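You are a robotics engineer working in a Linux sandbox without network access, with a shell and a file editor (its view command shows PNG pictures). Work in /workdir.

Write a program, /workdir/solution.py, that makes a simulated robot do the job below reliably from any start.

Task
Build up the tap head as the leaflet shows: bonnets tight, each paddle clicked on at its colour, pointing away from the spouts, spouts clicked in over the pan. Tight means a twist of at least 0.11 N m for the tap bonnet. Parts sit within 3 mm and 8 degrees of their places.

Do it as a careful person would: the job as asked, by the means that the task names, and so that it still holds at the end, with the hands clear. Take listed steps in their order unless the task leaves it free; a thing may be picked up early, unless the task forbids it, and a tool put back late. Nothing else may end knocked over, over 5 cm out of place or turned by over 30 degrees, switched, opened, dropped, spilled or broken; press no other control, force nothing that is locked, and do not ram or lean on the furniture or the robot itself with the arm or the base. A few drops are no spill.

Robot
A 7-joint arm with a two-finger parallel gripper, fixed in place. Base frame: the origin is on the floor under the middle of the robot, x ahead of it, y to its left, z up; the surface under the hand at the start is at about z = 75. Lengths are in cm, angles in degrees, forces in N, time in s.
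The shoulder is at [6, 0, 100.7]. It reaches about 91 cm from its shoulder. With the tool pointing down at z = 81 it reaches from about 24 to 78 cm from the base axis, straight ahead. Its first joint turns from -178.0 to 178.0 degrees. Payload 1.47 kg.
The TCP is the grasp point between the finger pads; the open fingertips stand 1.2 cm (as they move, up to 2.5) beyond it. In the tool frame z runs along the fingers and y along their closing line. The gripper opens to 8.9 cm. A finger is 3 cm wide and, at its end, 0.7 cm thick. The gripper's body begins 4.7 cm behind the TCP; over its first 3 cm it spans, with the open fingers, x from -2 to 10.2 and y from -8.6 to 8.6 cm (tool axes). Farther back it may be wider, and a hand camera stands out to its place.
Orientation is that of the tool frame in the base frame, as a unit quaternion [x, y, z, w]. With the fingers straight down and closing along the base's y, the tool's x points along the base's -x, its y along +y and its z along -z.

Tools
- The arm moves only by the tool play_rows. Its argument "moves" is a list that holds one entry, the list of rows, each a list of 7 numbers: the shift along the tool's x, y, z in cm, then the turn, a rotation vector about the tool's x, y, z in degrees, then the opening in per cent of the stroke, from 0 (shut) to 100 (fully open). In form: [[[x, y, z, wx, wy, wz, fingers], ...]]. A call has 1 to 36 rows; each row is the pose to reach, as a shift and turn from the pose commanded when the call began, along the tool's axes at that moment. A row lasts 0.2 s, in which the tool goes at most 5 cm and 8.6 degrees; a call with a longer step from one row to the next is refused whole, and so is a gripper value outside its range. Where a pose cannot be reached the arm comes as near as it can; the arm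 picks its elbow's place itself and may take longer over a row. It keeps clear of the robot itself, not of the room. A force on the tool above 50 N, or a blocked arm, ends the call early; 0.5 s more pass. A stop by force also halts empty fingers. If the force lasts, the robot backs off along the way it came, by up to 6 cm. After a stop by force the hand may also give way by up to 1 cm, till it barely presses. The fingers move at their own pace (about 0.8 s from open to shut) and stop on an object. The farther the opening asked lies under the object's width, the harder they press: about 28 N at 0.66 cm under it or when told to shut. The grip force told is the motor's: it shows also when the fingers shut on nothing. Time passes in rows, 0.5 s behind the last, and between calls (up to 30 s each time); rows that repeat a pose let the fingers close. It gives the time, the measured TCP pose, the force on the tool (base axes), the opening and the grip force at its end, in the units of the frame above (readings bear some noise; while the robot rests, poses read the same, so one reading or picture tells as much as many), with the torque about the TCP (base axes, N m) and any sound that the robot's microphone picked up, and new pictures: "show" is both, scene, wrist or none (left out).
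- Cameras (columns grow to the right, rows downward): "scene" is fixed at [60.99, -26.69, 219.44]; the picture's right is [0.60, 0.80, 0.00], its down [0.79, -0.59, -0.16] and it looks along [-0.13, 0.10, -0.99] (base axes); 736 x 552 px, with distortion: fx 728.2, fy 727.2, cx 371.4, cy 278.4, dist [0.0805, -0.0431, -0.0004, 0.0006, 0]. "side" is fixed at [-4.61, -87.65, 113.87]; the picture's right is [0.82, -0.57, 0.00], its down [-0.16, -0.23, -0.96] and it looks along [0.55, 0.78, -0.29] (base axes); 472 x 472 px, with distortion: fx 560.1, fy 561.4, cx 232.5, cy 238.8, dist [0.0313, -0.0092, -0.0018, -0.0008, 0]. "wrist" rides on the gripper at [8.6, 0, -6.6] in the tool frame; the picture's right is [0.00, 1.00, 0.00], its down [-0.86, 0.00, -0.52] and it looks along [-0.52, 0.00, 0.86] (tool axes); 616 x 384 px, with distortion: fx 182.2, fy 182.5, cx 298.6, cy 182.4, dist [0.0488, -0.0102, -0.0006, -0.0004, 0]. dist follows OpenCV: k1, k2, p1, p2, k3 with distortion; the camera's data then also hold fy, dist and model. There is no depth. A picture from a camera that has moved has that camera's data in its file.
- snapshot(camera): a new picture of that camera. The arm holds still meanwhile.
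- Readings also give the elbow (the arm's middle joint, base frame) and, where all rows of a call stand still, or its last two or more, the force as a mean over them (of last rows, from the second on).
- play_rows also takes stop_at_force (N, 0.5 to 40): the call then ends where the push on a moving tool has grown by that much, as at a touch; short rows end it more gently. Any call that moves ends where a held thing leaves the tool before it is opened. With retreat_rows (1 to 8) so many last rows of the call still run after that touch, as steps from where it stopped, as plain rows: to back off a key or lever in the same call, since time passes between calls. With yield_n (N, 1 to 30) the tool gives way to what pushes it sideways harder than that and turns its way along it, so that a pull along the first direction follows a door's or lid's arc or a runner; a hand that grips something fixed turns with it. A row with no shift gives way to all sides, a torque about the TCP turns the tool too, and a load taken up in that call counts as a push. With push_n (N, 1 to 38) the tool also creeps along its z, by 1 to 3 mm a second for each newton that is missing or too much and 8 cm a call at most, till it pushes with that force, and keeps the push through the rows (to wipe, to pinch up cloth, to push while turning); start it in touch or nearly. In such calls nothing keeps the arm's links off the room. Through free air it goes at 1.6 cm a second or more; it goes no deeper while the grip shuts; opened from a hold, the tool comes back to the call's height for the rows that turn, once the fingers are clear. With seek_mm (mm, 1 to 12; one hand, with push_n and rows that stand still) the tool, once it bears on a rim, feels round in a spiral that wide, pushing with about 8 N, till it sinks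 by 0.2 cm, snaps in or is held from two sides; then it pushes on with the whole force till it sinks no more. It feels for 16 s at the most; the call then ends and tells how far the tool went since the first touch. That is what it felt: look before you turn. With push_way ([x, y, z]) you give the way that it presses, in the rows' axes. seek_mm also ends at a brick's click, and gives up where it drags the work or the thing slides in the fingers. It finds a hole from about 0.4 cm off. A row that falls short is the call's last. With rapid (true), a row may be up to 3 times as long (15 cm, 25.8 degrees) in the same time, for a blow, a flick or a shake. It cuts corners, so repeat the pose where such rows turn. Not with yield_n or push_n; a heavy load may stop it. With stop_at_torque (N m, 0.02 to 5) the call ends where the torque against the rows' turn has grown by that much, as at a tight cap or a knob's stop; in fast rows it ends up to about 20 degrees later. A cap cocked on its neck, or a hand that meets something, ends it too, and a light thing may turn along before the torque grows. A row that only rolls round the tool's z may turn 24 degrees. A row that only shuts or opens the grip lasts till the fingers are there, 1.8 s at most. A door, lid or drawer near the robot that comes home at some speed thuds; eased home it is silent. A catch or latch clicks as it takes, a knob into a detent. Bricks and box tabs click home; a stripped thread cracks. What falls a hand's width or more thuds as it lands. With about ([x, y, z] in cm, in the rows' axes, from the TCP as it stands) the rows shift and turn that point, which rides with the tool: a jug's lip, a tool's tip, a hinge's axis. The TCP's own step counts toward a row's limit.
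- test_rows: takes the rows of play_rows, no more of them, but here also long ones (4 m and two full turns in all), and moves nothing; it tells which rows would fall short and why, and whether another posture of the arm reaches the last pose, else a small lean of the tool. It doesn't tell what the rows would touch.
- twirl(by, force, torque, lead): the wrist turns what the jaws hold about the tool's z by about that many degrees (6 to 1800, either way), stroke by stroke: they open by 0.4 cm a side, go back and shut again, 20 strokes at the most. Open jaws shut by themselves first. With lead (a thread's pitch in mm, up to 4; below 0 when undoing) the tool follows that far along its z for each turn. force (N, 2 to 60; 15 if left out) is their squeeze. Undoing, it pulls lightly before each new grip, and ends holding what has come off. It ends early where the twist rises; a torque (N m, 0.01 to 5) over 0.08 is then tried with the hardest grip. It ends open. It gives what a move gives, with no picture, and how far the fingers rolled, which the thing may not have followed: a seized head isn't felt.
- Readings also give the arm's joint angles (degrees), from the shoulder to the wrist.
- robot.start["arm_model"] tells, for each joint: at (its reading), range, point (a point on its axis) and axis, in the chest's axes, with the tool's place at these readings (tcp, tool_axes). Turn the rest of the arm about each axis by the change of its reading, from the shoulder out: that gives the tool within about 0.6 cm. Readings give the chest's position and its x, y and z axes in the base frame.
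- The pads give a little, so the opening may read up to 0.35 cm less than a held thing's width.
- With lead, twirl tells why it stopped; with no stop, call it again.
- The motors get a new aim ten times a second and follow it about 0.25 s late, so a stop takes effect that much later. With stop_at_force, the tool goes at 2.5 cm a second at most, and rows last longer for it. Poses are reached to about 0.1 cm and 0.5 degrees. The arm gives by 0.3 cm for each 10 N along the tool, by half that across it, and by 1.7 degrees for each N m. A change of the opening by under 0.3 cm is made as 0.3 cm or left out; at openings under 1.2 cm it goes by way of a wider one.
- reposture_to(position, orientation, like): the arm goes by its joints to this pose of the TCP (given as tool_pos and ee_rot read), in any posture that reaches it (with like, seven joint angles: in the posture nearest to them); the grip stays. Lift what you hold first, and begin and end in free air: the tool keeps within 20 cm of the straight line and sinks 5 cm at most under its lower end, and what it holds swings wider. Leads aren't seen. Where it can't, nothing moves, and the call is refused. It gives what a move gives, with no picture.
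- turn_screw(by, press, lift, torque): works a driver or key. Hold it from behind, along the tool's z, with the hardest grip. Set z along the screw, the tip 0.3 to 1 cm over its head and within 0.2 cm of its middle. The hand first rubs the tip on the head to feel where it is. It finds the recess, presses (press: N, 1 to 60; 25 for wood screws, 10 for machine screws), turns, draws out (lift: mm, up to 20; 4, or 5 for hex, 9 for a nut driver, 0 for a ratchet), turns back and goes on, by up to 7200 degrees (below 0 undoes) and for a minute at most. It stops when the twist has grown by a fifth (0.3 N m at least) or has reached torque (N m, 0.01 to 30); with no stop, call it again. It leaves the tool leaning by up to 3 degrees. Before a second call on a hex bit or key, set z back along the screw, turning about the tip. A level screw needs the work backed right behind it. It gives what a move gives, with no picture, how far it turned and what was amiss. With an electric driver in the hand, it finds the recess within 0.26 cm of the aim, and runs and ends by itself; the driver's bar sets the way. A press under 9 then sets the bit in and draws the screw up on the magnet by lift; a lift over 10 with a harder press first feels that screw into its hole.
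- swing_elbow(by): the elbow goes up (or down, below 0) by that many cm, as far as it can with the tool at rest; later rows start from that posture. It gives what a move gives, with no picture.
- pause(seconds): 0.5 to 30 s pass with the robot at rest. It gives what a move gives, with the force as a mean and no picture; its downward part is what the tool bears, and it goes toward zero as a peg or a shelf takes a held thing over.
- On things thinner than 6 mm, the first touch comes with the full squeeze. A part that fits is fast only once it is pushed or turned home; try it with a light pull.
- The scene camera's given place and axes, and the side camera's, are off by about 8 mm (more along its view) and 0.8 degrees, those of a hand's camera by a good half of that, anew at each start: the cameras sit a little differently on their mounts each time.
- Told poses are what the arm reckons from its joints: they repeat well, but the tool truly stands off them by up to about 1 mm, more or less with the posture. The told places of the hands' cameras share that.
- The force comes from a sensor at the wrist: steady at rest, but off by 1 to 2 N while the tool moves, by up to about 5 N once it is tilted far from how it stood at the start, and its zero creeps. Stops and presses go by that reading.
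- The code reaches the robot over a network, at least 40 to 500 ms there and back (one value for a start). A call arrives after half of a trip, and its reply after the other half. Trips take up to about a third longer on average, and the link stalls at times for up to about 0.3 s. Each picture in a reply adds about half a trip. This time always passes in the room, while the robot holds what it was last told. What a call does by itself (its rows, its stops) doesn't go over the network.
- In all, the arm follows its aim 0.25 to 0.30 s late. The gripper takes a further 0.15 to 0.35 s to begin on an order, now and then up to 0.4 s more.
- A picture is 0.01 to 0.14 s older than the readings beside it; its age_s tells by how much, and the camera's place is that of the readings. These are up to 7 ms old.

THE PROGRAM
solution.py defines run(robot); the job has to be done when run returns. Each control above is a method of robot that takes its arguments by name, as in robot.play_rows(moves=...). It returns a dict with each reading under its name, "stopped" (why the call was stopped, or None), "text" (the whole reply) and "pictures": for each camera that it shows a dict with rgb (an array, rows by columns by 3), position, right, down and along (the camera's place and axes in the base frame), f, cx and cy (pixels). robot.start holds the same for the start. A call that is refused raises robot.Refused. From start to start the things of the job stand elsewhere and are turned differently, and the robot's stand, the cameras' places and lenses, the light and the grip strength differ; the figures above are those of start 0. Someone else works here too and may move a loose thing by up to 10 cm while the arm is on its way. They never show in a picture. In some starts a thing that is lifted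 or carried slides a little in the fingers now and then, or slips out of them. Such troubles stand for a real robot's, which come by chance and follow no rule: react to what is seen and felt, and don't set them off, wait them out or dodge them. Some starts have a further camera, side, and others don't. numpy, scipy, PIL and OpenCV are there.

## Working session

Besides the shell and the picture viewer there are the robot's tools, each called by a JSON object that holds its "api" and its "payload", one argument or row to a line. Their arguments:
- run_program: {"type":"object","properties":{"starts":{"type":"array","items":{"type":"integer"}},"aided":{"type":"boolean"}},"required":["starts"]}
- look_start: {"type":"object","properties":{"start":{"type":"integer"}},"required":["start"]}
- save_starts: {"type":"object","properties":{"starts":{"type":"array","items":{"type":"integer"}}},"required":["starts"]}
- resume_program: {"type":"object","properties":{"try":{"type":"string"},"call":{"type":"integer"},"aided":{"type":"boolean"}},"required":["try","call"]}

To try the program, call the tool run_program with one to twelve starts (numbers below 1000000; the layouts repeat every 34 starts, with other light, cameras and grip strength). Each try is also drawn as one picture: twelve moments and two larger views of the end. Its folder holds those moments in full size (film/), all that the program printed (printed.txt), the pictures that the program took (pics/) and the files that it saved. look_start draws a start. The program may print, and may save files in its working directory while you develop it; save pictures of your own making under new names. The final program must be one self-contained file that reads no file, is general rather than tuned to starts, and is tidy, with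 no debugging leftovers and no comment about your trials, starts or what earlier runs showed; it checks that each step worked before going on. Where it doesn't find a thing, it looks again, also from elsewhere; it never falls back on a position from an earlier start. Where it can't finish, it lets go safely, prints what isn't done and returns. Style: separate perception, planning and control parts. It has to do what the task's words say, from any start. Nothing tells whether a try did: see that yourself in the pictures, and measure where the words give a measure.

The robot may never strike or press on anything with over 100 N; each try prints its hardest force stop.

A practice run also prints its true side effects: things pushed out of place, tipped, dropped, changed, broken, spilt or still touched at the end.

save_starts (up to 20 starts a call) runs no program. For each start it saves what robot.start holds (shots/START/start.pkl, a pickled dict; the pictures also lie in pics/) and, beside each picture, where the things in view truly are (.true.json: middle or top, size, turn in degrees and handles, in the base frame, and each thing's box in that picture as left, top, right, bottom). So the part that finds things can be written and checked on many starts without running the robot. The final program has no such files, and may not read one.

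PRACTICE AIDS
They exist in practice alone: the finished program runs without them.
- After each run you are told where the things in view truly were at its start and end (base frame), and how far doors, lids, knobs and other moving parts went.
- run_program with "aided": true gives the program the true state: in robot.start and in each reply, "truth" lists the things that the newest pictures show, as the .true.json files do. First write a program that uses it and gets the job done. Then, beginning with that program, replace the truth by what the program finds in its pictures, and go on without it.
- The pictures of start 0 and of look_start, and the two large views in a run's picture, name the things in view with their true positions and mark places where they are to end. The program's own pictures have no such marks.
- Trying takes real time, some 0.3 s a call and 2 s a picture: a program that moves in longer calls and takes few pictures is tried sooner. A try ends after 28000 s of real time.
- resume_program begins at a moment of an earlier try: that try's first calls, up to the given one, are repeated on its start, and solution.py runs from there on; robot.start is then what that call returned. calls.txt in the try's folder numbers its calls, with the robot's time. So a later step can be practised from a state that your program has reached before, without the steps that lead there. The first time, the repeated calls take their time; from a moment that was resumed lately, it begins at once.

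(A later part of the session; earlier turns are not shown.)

```bash
cd /workdir && cat src/10_view* src/20_taphead* src/25_fit* src/27_spring*
```

```text
# =============================================================================
# Perception: pictures
# =============================================================================

@dataclass
class Rig:
    """What is known of the hand camera; refined once the tap head has been seen."""
    mount: Pose                                  # the told camera frame in the tool frame
    error: Pose = field(default_factory=lambda: Pose(np.zeros(3), np.eye(3)))
    wood: np.ndarray = None                      # chroma of the bench top
    white: np.ndarray = None                     # chroma of the tap head's deck


def told_camera(picture):
    u, _, vt = np.linalg.svd(np.array([picture["right"], picture["down"], picture["along"]]).T)
    return Pose(np.array(picture["position"], float), u @ vt)


def told_tool(reading):
    return Pose(np.array(reading["tool_pos"], float), Rotation.from_quat(reading["ee_rot"]).as_matrix())


def chroma(rgb):
    """Log ratios red/green and blue/green, which shade and exposure leave alone."""
    log = np.log(np.asarray(rgb, np.float32) + 6.0)
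    return np.stack([log[..., 0] - log[..., 1], log[..., 2] - log[..., 1]], -1)


def ramp(value, zero, one):
    return np.clip((value - zero) / (one - zero), 0.0, 1.0).astype(np.float32)


def lookup(image, pixels, outside=0.0):
    """Bilinear samples of an image at an array of (column, row) positions."""
    flat = np.asarray(pixels, np.float32).reshape(-1, 2)
    count = len(flat)
    grid = np.resize(flat, (count // 1024 + 1, np.clip(count, 1, 1024), 2))
    values = cv2.remap(image, grid, None, cv2.INTER_LINEAR,
                       borderMode=cv2.BORDER_CONSTANT, borderValue=(outside,) * 4)
    values = values.reshape((-1,) + image.shape[2:])[:count]
    return values.reshape(pixels.shape[:-1] + image.shape[2:])


def plane_grid(pose, half_x, half_y, step):
    """Points on the x-y plane of a pose; the first index runs along its x."""
    xs, ys = (np.arange(-round(h / step), round(h / step) + 1) * step for h in (half_x, half_y))
    x, y = np.meshgrid(xs, ys, indexing="ij")
    return pose.at(np.stack([x, y, np.zeros_like(x)], -1))


class View:
    """One picture of the hand camera with its geometry."""

    def __init__(self, picture, opening, rig):
        self.picture = picture["rgb"]
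        self.told = told_camera(picture)
        self.opening, self.rig = opening, rig
        self.focal = np.array([picture["f"], picture.get("fy", picture["f"])], float)
        self.centre = np.array([picture["cx"], picture["cy"]], float)
        self.dist = np.array(picture.get("dist", np.zeros(5)), float)
        self._maps = {}

    @property
    def rgb(self):
        return self.map("rgb")

    @property
    def camera(self):
        return self.told @ self.rig.error

    @property
    def tool(self):
        return self.told @ self.rig.mount.inverse()

    def project(self, points, camera=None):
        q = (camera or self.camera).local(points)
        depth = np.maximum(q[..., 2], 0.1)
        x, y = q[..., 0] / depth, q[..., 1] / depth
        r2 = np.minimum(x * x + y * y, 4.0)
        k1, k2, p1, p2, k3 = self.dist
        gain = 1 + r2 * (k1 + r2 * (k2 + r2 * k3))
        bent = np.stack([x * gain + 2 * p1 * x * y + p2 * (r2 + 2 * x * x),
                         y * gain + p1 * (r2 + 2 * y * y) + 2 * p2 * x * y], -1)
        return np.where(q[..., 2:] > 0.1, np.clip(bent, -20, 20) * self.focal + self.centre, -4000.0)

    def on_level(self, pixels, z):
        """Where the rays through some pixels meet the level z."""
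        bent = (np.asarray(pixels, float).reshape(-1, 1, 2) - self.centre) / self.focal
        straight = cv2.undistortPointsIter(bent, np.eye(3), self.dist, None, None, (3, 30, 1e-6))
        rays = np.c_[straight.reshape(-1, 2), np.ones(len(bent))] @ self.camera.R.T
        return self.camera.p + rays * ((z - self.camera.p[2]) / np.minimum(rays[:, 2:], -1e-3))

    def sample(self, image, points, outside=0.0):
        return lookup(image, self.project(points), outside)

    def paint(self, solids, grow=0):
        """Mask of the pixels that some convex solids cover."""
        mask = np.zeros(self.rgb.shape[:2], np.uint8)
        for solid in solids:
            pixels = self.project(solid)
            pixels = pixels[pixels[:, 0] > -3999]
            if len(pixels) > 2:
                hull = cv2.convexHull(np.round(pixels * 16).astype(np.int32))
                cv2.fillConvexPoly(mask, hull, 1, shift=4)
        return cv2.dilate(mask, np.ones((2 * grow + 1,) * 2, np.uint8))

    def map(self, name):
        """A per-pixel map by its name in PIXEL_MAPS, worked out once."""
        if name not in self._maps:
            self._maps[name] = PIXEL_MAPS[name](self)
        return self._maps[name]

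    def forget(self):
        self._maps.clear()


def open_map(view):
    """1 where the hand itself does not block the picture."""
    body = box((-2.0, 3.9), (-5.5, 5.5), (-4.7, -7.0))
    solids = [view.tool.at(s) for s in finger_solids(view.opening) + [body]]
    return 1.0 - view.paint(solids, 1 if view.rig.wood is not None else 10).astype(np.float32)


def chroma_map(view):
    return chroma(cv2.GaussianBlur(view.rgb, (0, 0), 0.6))


def tint_map(view):
    """Chroma as (u, v): anything grey is near (0, 0), the bench's wood near (1, 0)."""
    dx, dy = view.rig.wood - view.rig.white
    return ((chroma_map(view) - view.rig.white) @ np.array([[dx, -dy], [dy, dx]]) / (dx * dx + dy * dy)).astype(np.float32)


def solid_map(view):
    """1 where something other than the bench's wood shows."""
    u, v = np.moveaxis(tint_map(view), -1, 0)
    other = np.maximum.reduce([ramp(u, 0.7, 0.35), ramp(np.abs(v), 0.18, 0.45), ramp(u, 1.45, 1.9)])
    light = view.map("light")
    around = cv2.medianBlur(light.astype(np.uint8), 31).astype(np.float32) + 5
    other = np.maximum(other, ramp(light / around, 0.55, 0.35))
    return cv2.morphologyEx(other, cv2.MORPH_CLOSE, np.ones((3, 3), np.uint8))


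def shine_map(view):
    """High on thin streaks, light or dark, such as chrome shows."""
    light = view.map("light")
    streaks = np.abs(light - cv2.medianBlur(light.astype(np.uint8), 15)) / view.map("level")
    return cv2.GaussianBlur(np.minimum(streaks, 0.5), (0, 0), 1.5)


PIXEL_MAPS = {
    "rgb": lambda view: np.asarray(view.picture, np.float32)[..., :3],
    "open": open_map,
    "chroma": chroma_map,
    "light": lambda view: view.rgb.mean(-1),
    "level": lambda view: float(np.percentile(view.map("light"), 70)),
    "tint": tint_map,
    "solid": solid_map,
    "shine": shine_map,
    "dark": lambda view: ramp(cv2.GaussianBlur(view.map("light"), (0, 0), 2.0) / view.map("level"), 0.7, 0.55),
}
# =============================================================================
# Perception: the tap head, which also serves to calibrate the hand camera
# =============================================================================

@dataclass
class Head:
    pose: Pose
    colours: tuple                               # colour of each valve, in the order of VALVE_YS

    def spot(self, x, y, z):
        return self.pose @ Pose.flat(x, y, z)


def mark_strength(rgb, colour):
    """How strongly pixels show a mark's colour; linear, so that edges stay in place."""
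    red, green, blue = np.moveaxis(rgb, -1, 0)
    return {"red": red - green, "yellow": (red + green) / 2 - blue, "blue": blue - red}[colour]


def mark_candidates(view):
    """For each colour, the places on the deck's level of small blobs amid something pale."""
    points = plane_grid(Pose.flat(*view.camera.p[:2], BENCH_Z + DECK_Z), 48, 48, 0.25)
    rgb = view.sample(view.rgb, points)
    around = chroma(cv2.medianBlur(rgb.astype(np.uint8), 15))
    red, blue = np.moveaxis(chroma(cv2.blur(rgb, (3, 3))) - around, -1, 0)
    pale = (np.abs(around[..., 0] - around[..., 1]) < 0.45) & (view.sample(view.map("open"), points) > 0.99)
    found = []
    for mask in ((red > 0.3) & (blue > -0.3), (blue < -0.35) & (red < 0.35), blue - red > 0.3):
        count, labels, stats, _ = cv2.connectedComponentsWithStats((mask & pale).astype(np.uint8))
        found.append([points[labels == k].mean(0) for k in range(1, count) if 9 < stats[k, cv2.CC_STAT_AREA] < 80])
    return found


def shows_sockets(view, pose):
    """Whether a plain deck with three dark spout sockets lies at a pose."""
    deck = view.sample(view.map("light"), pose.at([[x, y, DECK_Z] for x in (-0.5, 1) for y in (-4.25, 4.25)]))
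    holes = [view.sample(view.map("light"), plane_grid(pose @ Pose.flat(SOCKET_X, y, DECK_Z), 0.6, 0.6, 0.2)).min()
             for y in VALVE_YS]
    return deck.min() > 0.6 * deck.max() and max(holes) < 0.7 * np.median(deck)


def find_head(view, shoulder):
    """The tap head from its three colour marks in a row, or None."""
    found = mark_candidates(view)
    best, best_misfit = None, 0.9
    for index in np.ndindex(*(len(places) for places in found)):
        marks = np.array([places[i] for places, i in zip(found, index)])
        middle = marks.mean(0)
        along = np.linalg.svd(marks - middle)[2][0]
        if np.cross(middle - shoulder, along)[2] < 0:
            along = -along
        order = np.argsort(-(marks @ along))
        misfit = np.linalg.norm(marks[order] - middle - np.outer(VALVE_YS, along), axis=1).max()
        if misfit < best_misfit:
            pose = Pose.flat(*middle, heading(along) - 90) @ Pose.flat(-MARK_X, -MARK_DY, -DECK_Z)
            if shows_sockets(view, pose):
                best, best_misfit = Head(pose, tuple(COLOURS[i] for i in order)), misfit
    return best


def blob_centre(view, spot, strength, area, search):
    """Pixel of the middle of a flat patch of known area near a spot, or None if it isn't whole."""
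    step = 0.06
    points = plane_grid(spot, search, search, step)
    pixels = view.project(points)
    value = strength(lookup(view.rgb, pixels))
    value = value - np.median(value)
    peak = np.percentile(value, 100 * (1 - 0.4 * area / (2 * search) ** 2))
    if peak < 12:
        return None
    count, labels, stats, _ = cv2.connectedComponentsWithStats((value > peak / 2).astype(np.uint8))
    label = 1 + np.argmin(np.abs(stats[1:count, cv2.CC_STAT_AREA] * step ** 2 - area))
    sides = stats[label, 2:4] * step
    if abs(stats[label, cv2.CC_STAT_AREA] * step ** 2 / area - 1) > 0.3 or sides.max() > 1.3 * sides.min():
        return None
    near = cv2.dilate((labels == label).astype(np.uint8), np.ones((7, 7), np.uint8))
    if (lookup(view.map("open"), pixels)[near > 0] < 0.99).any():
        return None
    weight = ramp(value / peak, 0.25, 0.75) * near
    return view.project((points * weight[..., None]).sum((0, 1)) / weight.sum())


def head_features(view, head, search=1.4):
    """(point in the head's frame, pixel) of each colour mark and spout socket that shows whole."""
    wanted = []
    for y, colour in zip(VALVE_YS, head.colours):
        wanted.append(((MARK_X, y + MARK_DY, DECK_Z), lambda rgb, c=colour: mark_strength(rgb, c),
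                       MARK_SIDE ** 2, search))
        wanted.append(((SOCKET_X, y, DECK_Z), lambda rgb: -rgb.mean(-1),
                       np.pi * SOCKET_RADIUS ** 2, search - 0.3))
    seen = [(np.array(point), blob_centre(view, head.spot(*point), *how)) for point, *how in wanted]
    return [(point, pixel) for point, pixel in seen if pixel is not None]


def calibrate(views, head, rig):
    """Fits the camera's mounting error and the head's pose together. Gives the misfit in pixels."""
    def unpack(v):
        return Pose(v[:3], turn(v[3:6])), Pose.flat(*v[6:])

    prior = np.array([0.6, 0.6, 0.8, 0.8, 0.8, 0.8])
    values = np.r_[rig.error.p, turn_vector(rig.error.R), head.pose.p, head.pose.yaw]
    misfit = np.inf
    for search in (2.4, 1.4, 1.4):
        seen = [(view, *map(np.array, zip(*found))) for view in views
                if (found := head_features(view, head, search))]
        if sum(len(points) for _, points, _ in seen) < 2 * len(views):
            return np.inf

        def residuals(v):
            error, pose = unpack(v)
            off = [(view.project(pose.at(points), view.told @ error) - pixels).ravel()
                   for view, points, pixels in seen]
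            return np.concatenate(off + [0.3 * v[:6] / prior, [0.3 * (v[8] - BENCH_Z) / 0.15]])

        result = least_squares(residuals, values, loss="soft_l1", f_scale=0.4)
        values, misfit = result.x, float(np.median(np.abs(result.fun)))
        rig.error, head.pose = unpack(values)
    return misfit


def learn_colours(views, head, rig):
    """Takes the chroma of the deck and of the bench from pictures of the head."""
    deck = head.pose.at([[x, y, DECK_Z] for x in (-1, 0, 1) for y in (-12, -4.25, 4.25, 12)])
    bench = plane_grid(head.spot(-8, 0, 0), 18, 35, 1.0).reshape(-1, 3)
    whites, others = [], []
    for view in views:
        for points, samples in ((deck, whites), (bench, others)):
            samples.append(view.sample(view.map("chroma"), points)[view.sample(view.map("open"), points) > 0.99])
        view.forget()
    rig.white = np.median(np.vstack(whites), 0)
    others = np.vstack(others)
    rig.wood = np.median(others[(others - rig.white) @ [1.0, -1.0] > 0.35], 0)




# =============================================================================
# Perception: fitting a thing's outline to pictures
# =============================================================================

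def outline(view, solids):
    """Points on the outline of some convex solids that a view shows, and their outward pixel directions."""
    eye = view.camera.p

    def flatten(points):
        return (points[:, :2] - eye[:2]) / np.maximum(eye[2] - points[:, 2:], 0.5) * view.focal[0]

    hulls = [solid[cv2.convexHull(flatten(solid).astype(np.float32), returnPoints=False)[:, 0]] for solid in solids]
    points, normals = [], []
    for hull in hulls:
        loop = np.vstack([hull, hull[:1]])
        lengths = np.r_[0, np.cumsum(np.linalg.norm(np.diff(flatten(loop), axis=0), axis=1))]
        marks = np.arange(0.7, lengths[-1] - 0.1, 1.5)
        here, ahead = (np.stack([np.interp(m, lengths, c) for c in loop.T], 1) for m in (marks, marks + 0.1))
        bare = np.ones(len(here), bool)
        for other in hulls:
            if other is not hull:
                corners = flatten(other)
                sides = np.roll(corners, -1, 0) - corners
                inward = sides[:, ::-1] * [-1, 1] / (np.linalg.norm(sides, axis=1, keepdims=True) + 1e-9)
                bare &= (flatten(here) @ inward.T - (corners * inward).sum(1)).min(1) < -0.3
        along = view.project(ahead) - view.project(here)
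        points.append(here[bare])
        normals.append((along[:, ::-1] * [-1, 1] / (np.linalg.norm(along, axis=1, keepdims=True) + 1e-9))[bare])
    points, normals = np.vstack(points), np.vstack(normals)
    pixels = view.project(points)
    shown = np.all([lookup(view.map("open"), pixels + t * normals) > 0.99 for t in (-2, 3)], 0)
    return points[shown], normals[shown]


def edge_profiles(view, pixels, normals, offsets):
    """How much each offset along each normal looks like an edge; changes of hue count most."""
    inner, outer = (lookup(view.rgb, pixels[:, None] + normals[:, None] * (offsets + shift)[:, None])
                    for shift in (-0.9, 0.9))
    grey = (inner - outer).mean(-1, keepdims=True)
    contrast = np.linalg.norm(inner - outer - grey, axis=-1) + 0.3 * np.abs(grey[..., 0])
    return np.tanh(contrast / (0.25 * view.map("level")))


def fit_outline(kind, pose, views, freedoms, rounds=2):
    """Moves a pose till the thing's outline lies on edges. Gives the pose and how well edges bear it out.

    Each freedom is (shift, turn) in the base frame: the farthest that the pose may be off in that way.
    """
    def moved(pose, amounts):
        shift, spin = np.tensordot(amounts, freedoms, 1)
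        return Pose(pose.p + shift, turn(spin) @ pose.R)

    freedoms = np.array(freedoms, float)
    count, support = len(freedoms), 0.0
    if count < 4:
        lattice, sizes = np.array(list(product(np.linspace(-1, 1, 9), repeat=count))), (1.0, 0.3, 0.09)
    else:
        lattice, sizes = np.random.default_rng(0).uniform(-1, 1, (1500, count)), np.geomspace(0.7, 0.07, 6)
        lattice[0] = 0.0
    for _ in range(rounds):
        seen = []
        for view in views:
            points, normals = map(np.vstack, zip(*(outline(view, [pose.at(s) for s in group]) for group in kind.looks)))
            pixels, own = view.project(points), pose.local(points)
            slopes = [((view.project(moved(pose, 0.1 * e).at(own)) - pixels) * normals).sum(1) * 10 for e in np.eye(count)]
            seen.append((view, pixels, normals, np.array(slopes).T))
        slopes = np.vstack([s[3] for s in seen])
        if len(slopes) < 10:
            return pose, 0.0
        reach = np.ceil(1.4 * np.abs(slopes).sum(1).max())
        offsets = np.arange(-reach, reach + 0.1, 0.25)
        edges = np.vstack([edge_profiles(*s[:3], offsets) for s in seen if len(s[1])]).astype(np.float32)
        amounts = np.zeros(count)
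        for size in sizes:
            blur = max(2.4, size * np.percentile(np.abs(slopes), 90) * 0.7)
            smooth = cv2.GaussianBlur(edges, (0, 0), blur, sigmaY=1e-3)
            trials = amounts + size * lattice
            columns = np.clip(np.round((trials @ slopes.T + reach) * 4).astype(int), 0, len(offsets) - 1)
            scores = smooth[np.arange(len(slopes)), columns].mean(1)
            best = np.argmax(scores - 0.005 * (trials ** 2).sum(1))
            amounts, support = trials[best], float(scores[best])
        pose, freedoms = moved(pose, amounts), freedoms * 0.4
    return pose, support


def on_bench(kind, upright, shift, spin):
    """The freedoms of a thing that rests on something level."""
    still = np.zeros(3)
    ways = [([shift, 0, 0], still), ([0, shift, 0], still)]
    return ways if kind.round and upright else ways + [(still, spin * UP)]


def in_space(thing, shift):
    """The freedoms of a thing that may lie in any way; it turns about its middle."""
    lever = thing.middle - thing.pose.p
    angle = shift / np.linalg.norm(np.vstack(thing.solids) - thing.middle, axis=1).max()
    return [(shift * axis, np.zeros(3)) for axis in np.eye(3)] \
        + [(np.cross(lever, angle * axis), np.degrees(angle * axis)) for axis in np.eye(3)]


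def support_of(thing, view):
    """How well a view bears out a thing's pose. A long thing's ends must show as well as its sides."""
    pose, support = fit_outline(thing.kind, thing.pose, [view], on_bench(thing.kind, True, 0.08, 0.3), 1)
    if thing.kind in (PAN, GRILLE):
        points, normals = outline(view, [pose.at(solid) for solid in thing.kind.looks[0]])
        ends = np.abs(pose.local(points)[:, 0]) < thing.kind.looks[0][0][:, 0].max() - 0.3
        if ends.sum() > 8:
            edges = edge_profiles(view, view.project(points[ends]), normals[ends], np.arange(-1.0, 1.1, 0.5))
            print("   ends", round(support, 2), round(float(edges.mean(0).max()), 2))  # DEV
            return min(support, float(edges.mean(0).max()))
    return support


# =============================================================================
# Perception: springs, seen closely from above
# =============================================================================

COIL_STEP = 0.05                                 # cell size of the flattened picture
COIL_PITCH = 0.25
HELIX_ANGLE = -3.6


def offset(image, shift):
    """The flattened picture as it is at some shift (cm) from each cell."""
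    warp = np.c_[np.eye(2), -np.asarray(shift)[1::-1] / COIL_STEP]
    return cv2.warpAffine(image, warp, image.shape[::-1], borderMode=cv2.BORDER_REPLICATE)


def ring_scores(light):
    """How much each cell looks like the middle of a bright coil round a darker hole."""
    smooth = cv2.GaussianBlur(light, (0, 0), 0.8)
    sides = []
    for direction in ring(1.0, 0, 20):
        hole, coil, outside = (offset(smooth, direction * radius) for radius in (0.40, 0.61, 0.82))
        sides.append(0.6 * np.tanh((coil - hole) / 0.2) + 0.4 * np.tanh(np.abs(coil - outside) / 0.2))
    return np.sort(sides, 0)[:13].mean(0)


def stripe_scores(light):
    """How strongly the turns of a lying spring show round each cell, and the heading across them."""
    detail = cv2.GaussianBlur(light, (0, 0), 0.7) - cv2.GaussianBlur(light, (0, 0), 2.0)
    x, y = np.indices(light.shape) * COIL_STEP
    scores, directions = [], ring(1.0, 0, 48)[:24]
    for along in directions:
        phase = (2 * np.pi / COIL_PITCH * (x * along[0] + y * along[1])).astype(np.float32)
        across = np.cross(UP, along)
        waves = [cv2.GaussianBlur(detail * f(phase), (0, 0), 2.2) for f in (np.cos, np.sin)]
        waves = [sum(offset(wave, across * side) for side in (-0.3, -0.1, 0.1, 0.3)) / 4 for wave in waves]
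        turns = [np.hypot(*(offset(wave, along * step) for wave in waves)) for step in np.arange(-0.5, 0.6, 0.25)]
        scores.append(1 / np.mean(1 / (np.array(turns) + 1e-3), 0))
    scores = np.array(scores)
    weights = np.maximum(scores - 0.6 * scores.max(0), 0)
    doubled = np.tensordot((directions @ [1, 1j, 0]) ** 2, weights, 1)
    return scores.max(0) / 0.04, np.angle(doubled, deg=True) / 2


def springs_in(view, area, half_x, half_y, floor_at):
    """The springs, standing or lying, that a close view shows on a patch round a pose; the clearest first."""
    points = plane_grid(area.raised(1.4), half_x + 1, half_y + 1, COIL_STEP)
    light = np.log(view.sample(view.map("light"), points) + 0.15 * view.map("level"))
    shown = cv2.erode(view.sample(view.map("open"), points), disc(15), borderValue=0) > 0.99
    rings, (stripes, headings) = ring_scores(light), stripe_scores(light)
    found = []
    for scores, least in ((stripes, 0.9), (rings, 0.56 - 0.35 * (1 - steepness(view, area.p)))):
        peaks = (scores == cv2.dilate(scores, disc(25))) & (scores > least) & shown
        for cell in sorted(map(tuple, np.argwhere(peaks)), key=lambda cell: -scores[cell]):
            near = np.linalg.norm(points - points[cell], axis=-1) < (0.15 if scores is rings else 0.5)
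            weights = near * np.maximum(scores - 0.8 * scores[cell], 0)
            seen = np.tensordot(weights, points, 2) / weights.sum()
            floor = floor_at(seen)
            top = view.on_level(view.project(seen), floor + (1.4 if scores is rings else 1.25))[0]
            pose = Pose.flat(*top[:2], floor)
            if scores is stripes:
                pose = SPRING.laid(1, Pose.flat(*pose.p, area.yaw + headings[cell] + HELIX_ANGLE + 90))
            spring = Thing(SPRING, pose, support=float(scores[cell]))
            if all(np.linalg.norm(spring.middle - other.middle) > 1.25 for other in found):
                found.append(spring)
    return found
```

```bash
cd /workdir && cat src/30_bench*
```

```text
# =============================================================================
# Perception: what lies on the bench
# =============================================================================

def disc(width):
    return cv2.getStructuringElement(cv2.MORPH_ELLIPSE, (width, width))


def stamp(shape, outlines, grow=0):
    image = np.zeros(shape, np.uint8)
    for points in outlines:
        cv2.fillConvexPoly(image, cv2.convexHull(np.round(points * 16).astype(np.int32)), 1, shift=4)
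    return cv2.dilate(image, disc(2 * grow + 1))


def blobs(mask):
    """The (column, row) cells of each connected patch of a mask."""
    count, labels = cv2.connectedComponents(mask.astype(np.uint8))
    cells = np.argwhere(labels)
    return [cells[labels[tuple(cells.T)] == k, ::-1] for k in range(1, count)]


def steepness(view, points):
    rays = view.camera.p - points
    return rays[..., 2] / np.linalg.norm(rays, axis=-1)


def best_views(views, points, count=4):
    """The views that show some points best: whole, near and from above."""
    def worth(view):
        middle = points.mean(0)
        shown = (view.sample(view.map("open"), points) > 0.99).mean()
        return shown ** 2 * max(steepness(view, middle) - 0.45, 0) / np.linalg.norm(view.camera.p - middle)

    return [view for view in sorted(views, key=worth, reverse=True)[:count] if worth(view) > 0]


class Grid:
    """Square cells over the station, laid out along the head's axes."""
    STEP = 0.2
    HALF = np.array([36.0, 62.0])
    SHAPE = tuple(2 * round(half / 0.2) + 1 for half in HALF)

    def __init__(self, head):
        self.frame = head.spot(-5, 0, 0)

    def cells(self, points):
        """(column, row) of some points."""
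        return ((self.frame.local(points)[..., :2] + self.HALF) / self.STEP)[..., ::-1]

    def place(self, cell, yaw=0.0):
        return self.frame @ Pose.flat(*(np.asarray(cell)[::-1] * self.STEP - self.HALF), 0.0, yaw)

    def cover(self, solids, grow=0.0):
        return stamp(self.SHAPE, [self.cells(solid) for solid in solids], round(grow / self.STEP)) > 0


class Ground(Grid):
    """The footprints of all things: the cells where no good view sees wood. What is explained gets erased."""

    def __init__(self, views, head):
        super().__init__(head)
        self.views = views
        points = plane_grid(self.frame.raised(0.8), *self.HALF, self.STEP)
        worth = np.array([view.sample(view.map("open"), points) * steepness(view, points) for view in views], np.float32)
        order = np.argsort(-worth, 0)[:4]
        self.usable = np.take_along_axis(worth, order, 0) > 0.5
        self.shares = [np.nonzero((order == k) & self.usable) for k in range(len(views))]
        self.pixels = [view.project(points[share[1:]]).astype(np.float32) for view, share in zip(views, self.shares)]
        self.hidden = ~self.usable

        self.solid, self.dark = (self.layers(name, 1.0).min(0) for name in ("solid", "dark"))
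        self.shine = np.nan_to_num(np.sort(self.layers("shine", np.nan), 0)[1])
        self.colour = colour_masks(self.layers("tint", [0.0, 0.0])[0])
        floor = (self.solid > 0.5).mean(1) > 0.9
        self.bench = np.convolve(floor, np.ones(7), "same")[:, None] == 0
        self.solid *= self.bench * ~tape_cells(self.colour["yellow"] & (self.solid > 0.3))

    def layers(self, name, unseen):
        """A pixel map as each cell's best views show it."""
        layers = np.full(self.usable.shape + np.shape(unseen), unseen, np.float32)
        for view, share, pixels in zip(self.views, self.shares, self.pixels):
            layers[share] = lookup(PIXEL_MAPS[name](view), pixels)
        return layers

    def erase(self, solids):
        for view, share, pixels in zip(self.views, self.shares, self.pixels):
            self.hidden[share] |= lookup(view.paint(solids, 2), pixels) > 0
        self.solid[self.hidden.all(0) & self.usable[0] | self.cover(solids, 0.3)] = 0.0

    def heights(self):
        """How high the things not yet explained may be: low in front, and as steep as a leaflet at the back.

        Off the bench there is a token height, so that nothing gets set down there.
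        """
        footprints = cv2.morphologyEx(((self.solid > 0.5) & self.usable[0]).astype(np.uint8), cv2.MORPH_OPEN, disc(9))
        back = np.arange(self.SHAPE[0]) * self.STEP - self.HALF[0] - 7.0
        return np.where(self.bench, footprints * np.clip(1.75 * back, 5.0, 27.0)[:, None], 0.25).astype(np.float32)

    def matches(self, kind, evidence):
        """The poses at which a long thing's footprint stands out, the best first."""
        evidence = cv2.morphologyEx(evidence, cv2.MORPH_CLOSE, disc(5))[::2, ::2]
        scores = []
        for yaw in range(0, 180, 3):
            inside = stamp((73, 73), [(kind.solids[0] @ about_z(yaw).T)[:, 1::-1] * 0.95 / (2 * self.STEP) + 36])
            band = cv2.dilate(inside, disc(7)) - cv2.dilate(inside, disc(3))
            scores.append(cv2.filter2D(evidence, -1, inside / inside.sum() - band / band.sum()))
        best = np.max(scores, 0) * (np.abs(np.arange(evidence.shape[1]) * 2 * self.STEP - self.HALF[1]) < STATION_HALF_WIDTH - 4)
        while best.max() > 0.45:
            column, row = cv2.minMaxLoc(best)[3]
            yield self.place((2 * column, 2 * row), 3 * np.argmax([score[row, column] for score in scores]))
            cv2.circle(best, (column, row), 8, 0.0, -1)

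    def patches(self, colour, smallest, largest):
        """The middle of each footprint of a colour and an area, turned along its length."""
        mask = cv2.morphologyEx(self.solid * self.colour[colour], cv2.MORPH_CLOSE, disc(5))
        found = []
        for cells in blobs(cv2.blur(mask, (3, 3)) > 0.35):
            if smallest < len(cells) * self.STEP ** 2 < largest:
                along = np.linalg.svd(cells - cells.mean(0), full_matrices=False)[2][0]
                found.append(self.place(cells.mean(0), heading(along[::-1])))
        return found

    def glints(self, barred):
        """(strength, place) of small spots that shine like chrome, outside of some barred cells."""
        lines = np.maximum(*(cv2.morphologyEx(self.shine, cv2.MORPH_OPEN, np.ones(shape, np.uint8))
                             for shape in ((1, 17), (17, 1))))
        spots = cv2.GaussianBlur(self.shine - lines, (0, 0), 2.2)
        peaks = (spots == cv2.dilate(spots, disc(13))) & (spots > 0.03) & self.bench & ~barred
        return [(float(spots[row, column]), self.place((column, row))) for row, column in np.argwhere(peaks)]


def tape_cells(yellow):
    """The cells of long yellow lines, but for those on which something yellow lies."""
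    yellow = yellow.astype(np.uint8)
    runs = cv2.blur(cv2.dilate(yellow, np.ones((1, 3), np.uint8)).astype(np.float32), (1, 61)) > 0.8
    lines = cv2.dilate(runs.astype(np.uint8), np.ones((81, 3), np.uint8))
    beside = cv2.morphologyEx(yellow * (1 - lines), cv2.MORPH_OPEN, np.ones((3, 2), np.uint8))
    return (yellow * lines * (1 - cv2.dilate(beside, np.ones((1, 21), np.uint8)))) > 0


def colour_masks(tint):
    u, v = np.moveaxis(tint, -1, 0)
    return {"red": v > 1.5, "orange": (v > 0.25) & (v <= 1.5), "yellow": (u > 1.2) & (v < -0.1),
            "blue": u < -0.9, "grey": (u > -0.9) & (u < 1.2) & (np.abs(v) <= 0.25)}


def settle(kind, guesses, views, shift=0.5, spin=8.0):
    """The thing at the best of some guessed poses, after fitting."""
    best = Thing(kind, guesses[0])
    for guess in guesses:
        thing = Thing(kind, guess)
        seen = best_views(views, np.vstack(thing.solids)[::3])
        if seen:
            thing.pose, thing.support = fit_outline(kind, guess, seen, on_bench(kind, thing.upright, shift, spin))
            best = max(best, thing, key=lambda t: t.support)
    return best


def hole_shows(pose, views):
    """How surely, from 0 to 1, some views show a dark hole in the middle of a paddle hub's face at a pose."""
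    depths = [0.0]
    centres = plane_grid(pose, 0.3, 0.3, 0.1).reshape(-1, 1, 3)
    for view in views:
        facing = unit(view.camera.p - pose.p) @ pose.R[:, 2]
        if facing > 0.3 and (view.sample(view.map("open"), pose.at(ring(1.1, 0))) > 0.99).all():
            hole, rim = (view.sample(view.map("light"), centres + ring(r, 0, 12) @ pose.R.T) for r in (0.14, 0.68))
            depths.append((1 - hole.mean(1) / (np.sort(rim, 1)[:, 1] + 1)).max())
    return float(ramp(np.max(depths), 0.15, 0.4))


def hub_clue(thing, views):
    """What speaks for a paddle's pose besides its outline: the hole in its hub is on the underside."""
    if thing.kind is not PADDLE:
        return 0.0
    under, top = thing.pose @ Pose(np.zeros(3), turn([180, 0, 0])), thing.pose @ Pose.flat(0, 0, 1.85)
    return 0.2 * (hole_shows(under, views) - hole_shows(top, views)) + 0.05 * thing.upright


def find_paddle(spot, views):
    """The paddle, lying in any way, whose footprint has its middle and its length at a spot."""
    near, turned = best_views(views, spot.p[None]), [spot, spot @ Pose.flat(0, 0, 0, 180)]
    return max((settle(PADDLE, [PADDLE.laid(rest, place) for place in turned], views, 0.8, 15.0)
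                for rest in range(len(PADDLE.rests))), key=lambda paddle: paddle.support + hub_clue(paddle, near))


def find_plunger(spot, views):
    """The plunger, standing or lying, whose cup is at a spot."""
    lying = [spot @ Pose.flat(0, 0, 0, yaw) @ PLUNGER.rests[1].shifted([0, 0.5, 0]) for yaw in range(0, 360, 20)]
    return settle(PLUNGER, [spot] + lying, views, 0.5, 12.0)


def find_leaflet(ground):
    """The leaflet, in slices: it leans back at 60 degrees from its front edge."""
    solid = cv2.morphologyEx((ground.solid > 0.5).astype(np.uint8), cv2.MORPH_CLOSE, disc(7))
    solid = cv2.morphologyEx(solid, cv2.MORPH_OPEN, np.ones((33, 33), np.uint8))
    columns = np.abs(np.arange(Grid.SHAPE[1]) * Grid.STEP - Grid.HALF[1]) < STATION_HALF_WIDTH - 2
    cells = max(blobs(solid * columns * (np.arange(Grid.SHAPE[0]) > Grid.SHAPE[0] // 2)[:, None]), key=len, default=[])
    if len(cells) * Grid.STEP ** 2 < 300:
        return []
    front = np.array([(c, cells[cells[:, 0] == c, 1].min()) for c in np.unique(cells[:, 0])])
    dy, dx, *middle = cv2.fitLine(front[10:-10].astype(np.float32), cv2.DIST_WELSCH, 0, 0.01, 0.01).ravel()
    edge = ground.place(middle, heading([dx * np.sign(dy), abs(dy)]) - 90)
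    spread = edge.local([ground.place(cell).p for cell in cells[::7]])
    sides = spread[spread[:, 0] < 7, 1]
    slices = [box((x, 22.0), (sides.min() - 0.2, sides.max() + 0.2), (0, 1.75 * (x + 0.6))) for x in np.arange(0, 15, 0.5)]
    return [Thing(Kind("leaflet", slices, []), edge)]


def find_long_things(ground, wanted):
    """The pan and the grille, if they are still loose, and the two dark holders."""
    things = []
    for kinds in ((PAN,), (RACK, PEG_PLATE), (RACK, PEG_PLATE), (GRILLE,)):
        kinds = [kind for kind in kinds if kind in wanted and kind not in [thing.kind for thing in things]]
        if kinds:
            evidence = {PAN: ground.solid * (1 - ground.dark), GRILLE: np.maximum(ground.solid, ground.dark * ground.bench)}
            for guess in islice(ground.matches(kinds[0], evidence.get(kinds[0], ground.solid)), 3):
                thing = max((settle(kind, [guess], ground.views, 0.8, 3.0) for kind in kinds), key=lambda t: t.support)
                if thing.support > 0.3:
                    things.append(thing)
                    ground.erase(thing.solids)
                    ground.dark[ground.cover(thing.solids, 1.0)] = 0.0
                    break
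    return things


def find_spouts(rack, views):
    """The spouts that stand in a rack."""
    found = []
    arch = np.array([[x, 0, z] for x, z in SPOUT_PATH[3:-1]])
    for hole in RACK_HOLES:
        guesses = [rack.pose @ Pose.flat(0, hole, RACK_FLOOR, yaw) @ Pose(np.zeros(3), turn([0, -SPOUT_LEAN, 0]))
                   for yaw in range(0, 360, 10)]
        seen = best_views(views, guesses[0].p + ring(4, 7, 8), 6)
        shine = [np.mean([view.sample(view.map("shine"), pose.at(arch)) for view in seen]) for pose in guesses]
        pose, support = fit_outline(SPOUT, guesses[int(np.argmax(shine))], seen, [(np.zeros(3), 8 * UP)])
        if support > 0.22:
            found.append(Thing(SPOUT, pose, support=support))
    return found


def floor_height(points, things, carriers=(TAP_HEAD, PEG_PLATE, RACK, GRILLE), inset=0.0):
    """The level that a part at each of some places must be resting on."""
    tops = BENCH_Z
    for thing in things:
        if thing.kind in carriers and thing.upright:
            spots = thing.pose.local(points)[..., :2]
            for solid in thing.kind.solids:
                over = ((solid.min(0)[:2] + inset < spots) & (spots < solid.max(0)[:2] - inset)).all(-1)
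                tops = np.maximum(tops, over * (thing.pose.p[2] + solid[:, 2].max()))
    return tops


def find_springs(ground, things):
    """Whatever shines like a spring. Only a close look tells for sure, and whether it stands or lies."""
    head = things[0]
    barred = [solid for thing in things[1:] if thing.kind is not PEG_PLATE for solid in thing.solids]
    barred += [head.pose.at(solid) for solid in (BLOCK, LUGS, POCKET[0])]
    footprints = cv2.blur(ground.solid, (5, 5))
    found = []
    for strength, spot in ground.glints(ground.cover(barred, 0.3)):
        floor = floor_height(spot.p, things)
        if floor > BENCH_Z or lookup(footprints, ground.cells(spot.p[None]))[0] > 0.4:
            spring = settle(SPRING, [spot.at_height(floor)], ground.views)
            found.append(replace(spring, support=spring.support + strength))
    return [spring for spring in found if spring.support > 0.24]


@dataclass
class Stock:
    """What is known to be on the bench."""
    head: Head
    fixed: list                                  # the tap head and what has been fitted to it
    loose: list = field(default_factory=list)
    unknown: np.ndarray = None                   # heights of all else, on the Grid
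    letdowns: list = field(default_factory=list)     # (kind, place) where a part was not found or not got hold of
    missing: list = field(default_factory=list)      # dropped parts, each where it was last known to be
    album: list = field(default_factory=list)        # (view, the things as they were then)

    @property
    def things(self):
        return self.fixed + self.loose

    @property
    def racks(self):
        return [thing for thing in self.loose if thing.kind is RACK]

    def beyond_tape(self, pose):
        return abs(self.head.pose.local(pose.p)[1]) - STATION_HALF_WIDTH

    def remember(self, views):
        for view, _ in self.album:
            view.forget()
        things = [replace(thing) for thing in self.things]
        self.album += [(view, things) for view in views]

    def changes_since(self, things):
        """The solids of what is known to have come or gone since there were some things."""
        return [solid for some, others in ((things, self.things), (self.things, things)) for thing in some
                if not any(other.kind.name == thing.kind.name and np.linalg.norm(other.pose.p - thing.pose.p) < 0.7
                           for other in others) for solid in thing.solids]

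    def pictures_of(self, part, shun, roomy):
        """From the album before a part was taken, four pictures that would show it well now and can be taken again."""
        reach = 4 + part.kind.size
        spots = plane_grid(Pose.flat(*part.middle[:2], floor_height(part.middle, self.things) + 1), reach, reach, reach / 4)
        ranked = []
        for view, things in self.album[:part.taken_after]:
            telling = view.sample(view.map("open") * (1 - view.paint(self.changes_since(things), 2)), spots)
            distance = max(np.linalg.norm(view.camera.p - spots, axis=-1).mean(), 16)
            ranked.append(((telling * steepness(view, spots)).mean() ** 2 / distance / (1 + shun.count(view)), view, things))
            view.forget()
        chosen = []
        for _, view, things in sorted(ranked, key=lambda entry: -entry[0]):
            if all(np.linalg.norm(view.camera.p - other.camera.p) > 7 for other, _ in chosen) and roomy(view.tool):
                chosen.append((view, things))
        return chosen[:4]

    def doubt(self, thing):
        self.letdowns.append((thing.kind, thing.middle))
        if thing.witnesses and thing in self.loose:
            self.loose.remove(thing)
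            self.missing.append(thing)

    def doubts(self, thing):
        """How often a part of this kind was looked or reached for at this place in vain."""
        return sum(kind is thing.kind and np.linalg.norm(place - thing.middle) < 0.8 for kind, place in self.letdowns)

    def promise(self, thing):
        """How good a choice a thing is.

        A dropped part comes first, those beyond the tape rather belong to others, and a rack tips least if its
        middle spout is the last to go.
        """
        balances = thing.kind is SPOUT and any(np.linalg.norm(rack.pose.p - thing.pose.p) < 2 for rack in self.racks)
        return (thing.support + 0.8 * bool(thing.witnesses) - 0.3 * (not thing.upright) - 0.25 * balances
                - 0.5 * self.doubts(thing) - 0.06 * max(self.beyond_tape(thing.pose) + 2, 0))

    def update(self, views):
        """Finds all things in and near the station anew."""
        ground = Ground(views, self.head)
        self.loose = [thing for thing in self.loose if thing.witnesses]
        ground.erase([solid for thing in self.things for solid in thing.solids])
        for leaflet in find_leaflet(ground):
            self.loose.append(leaflet)
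            ground.erase(leaflet.solids[::6])
        self.loose += find_long_things(ground, {PAN, GRILLE, RACK, PEG_PLATE} - {thing.kind for thing in self.fixed})
        self.loose += [spout for rack in self.racks for spout in find_spouts(rack, views)]

        def keep(thing, least, colour=""):
            if thing.support > least and self.beyond_tape(thing.pose) < 10:
                self.loose.append(replace(thing, colour=colour))
                ground.erase(thing.solids)

        for colour in COLOURS:
            for spot in ground.patches(colour, 2.0, 20.0):
                keep(find_paddle(spot, views), 0.42, colour)
        for spot in ground.patches("orange", 0.4, 4.0):
            keep(find_plunger(spot, views), 0.32)
        for spot in ground.patches("grey", 4.0, 12.0):
            keep(settle(BONNET, [spot], views), 0.4)
        for spring in find_springs(ground, self.things):
            keep(spring, 0.0)
        self.unknown = ground.heights()
        self.remember(views)

    def check_springs(self, view, area, half_x, half_y):
        """Replaces the springs guessed on a patch by those that a close view shows there. Gives these."""
        found = springs_in(view, area, half_x, half_y, partial(floor_height, things=self.things))
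        for guess in [thing for thing in self.loose if thing.kind is SPRING]:
            if any(np.linalg.norm(guess.middle - spring.middle) < 1.25 for spring in found):
                self.loose.remove(guess)
            elif (np.abs(area.local(guess.middle)[:2]) < [half_x, half_y]).all():
                self.loose.remove(guess)
                self.doubt(guess)
        self.loose += found
        return found

    def refit(self, thing, views, shift):
        """Fits a loose part's pose to close views. Gives how well the last of them bears it out."""
        if thing.witnesses:
            thing.pose = fit_stray(thing, views + thing.witnesses, self.things, 0.3).pose
            return max(support_of(thing, view) for view in views)
        elif thing.kind is SPRING:
            if len(views) == 1:
                middle = thing.middle
                found = self.check_springs(views[0], Pose.flat(*middle[:2], middle[2] - 0.7), shift, shift)
                if not found:
                    return 0.0
                nearest = min(found, key=lambda spring: np.linalg.norm(spring.middle - middle))
                thing.pose, thing.support = nearest.pose, nearest.support
                self.loose[self.loose.index(nearest)] = thing
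                return thing.support
        elif thing.kind is GRILLE and thing.bottom > BENCH_Z + 0.5:
            seen = match_shading(thing, views[0], 0.2)
            thing.pose = seen.pose
            return seen.support
        elif thing.kind is SPOUT:
            rack = min(self.racks, key=lambda t: np.linalg.norm(t.pose.p - thing.pose.p))
            hole = rack.pose.inverse() @ thing.pose
            rack.pose, _ = fit_outline(RACK, rack.pose, views, on_bench(RACK, True, shift, 3.0))
            thing.pose, _ = fit_outline(SPOUT, rack.pose @ hole, views, [(np.zeros(3), 8 * UP)])
        else:
            spin = 3.0 if thing.kind in (PAN, GRILLE) else 10.0
            thing.pose, _ = fit_outline(thing.kind, thing.pose, views, on_bench(thing.kind, thing.upright, shift, spin))
        thing.support = support_of(thing, views[-1])
        return thing.support
```

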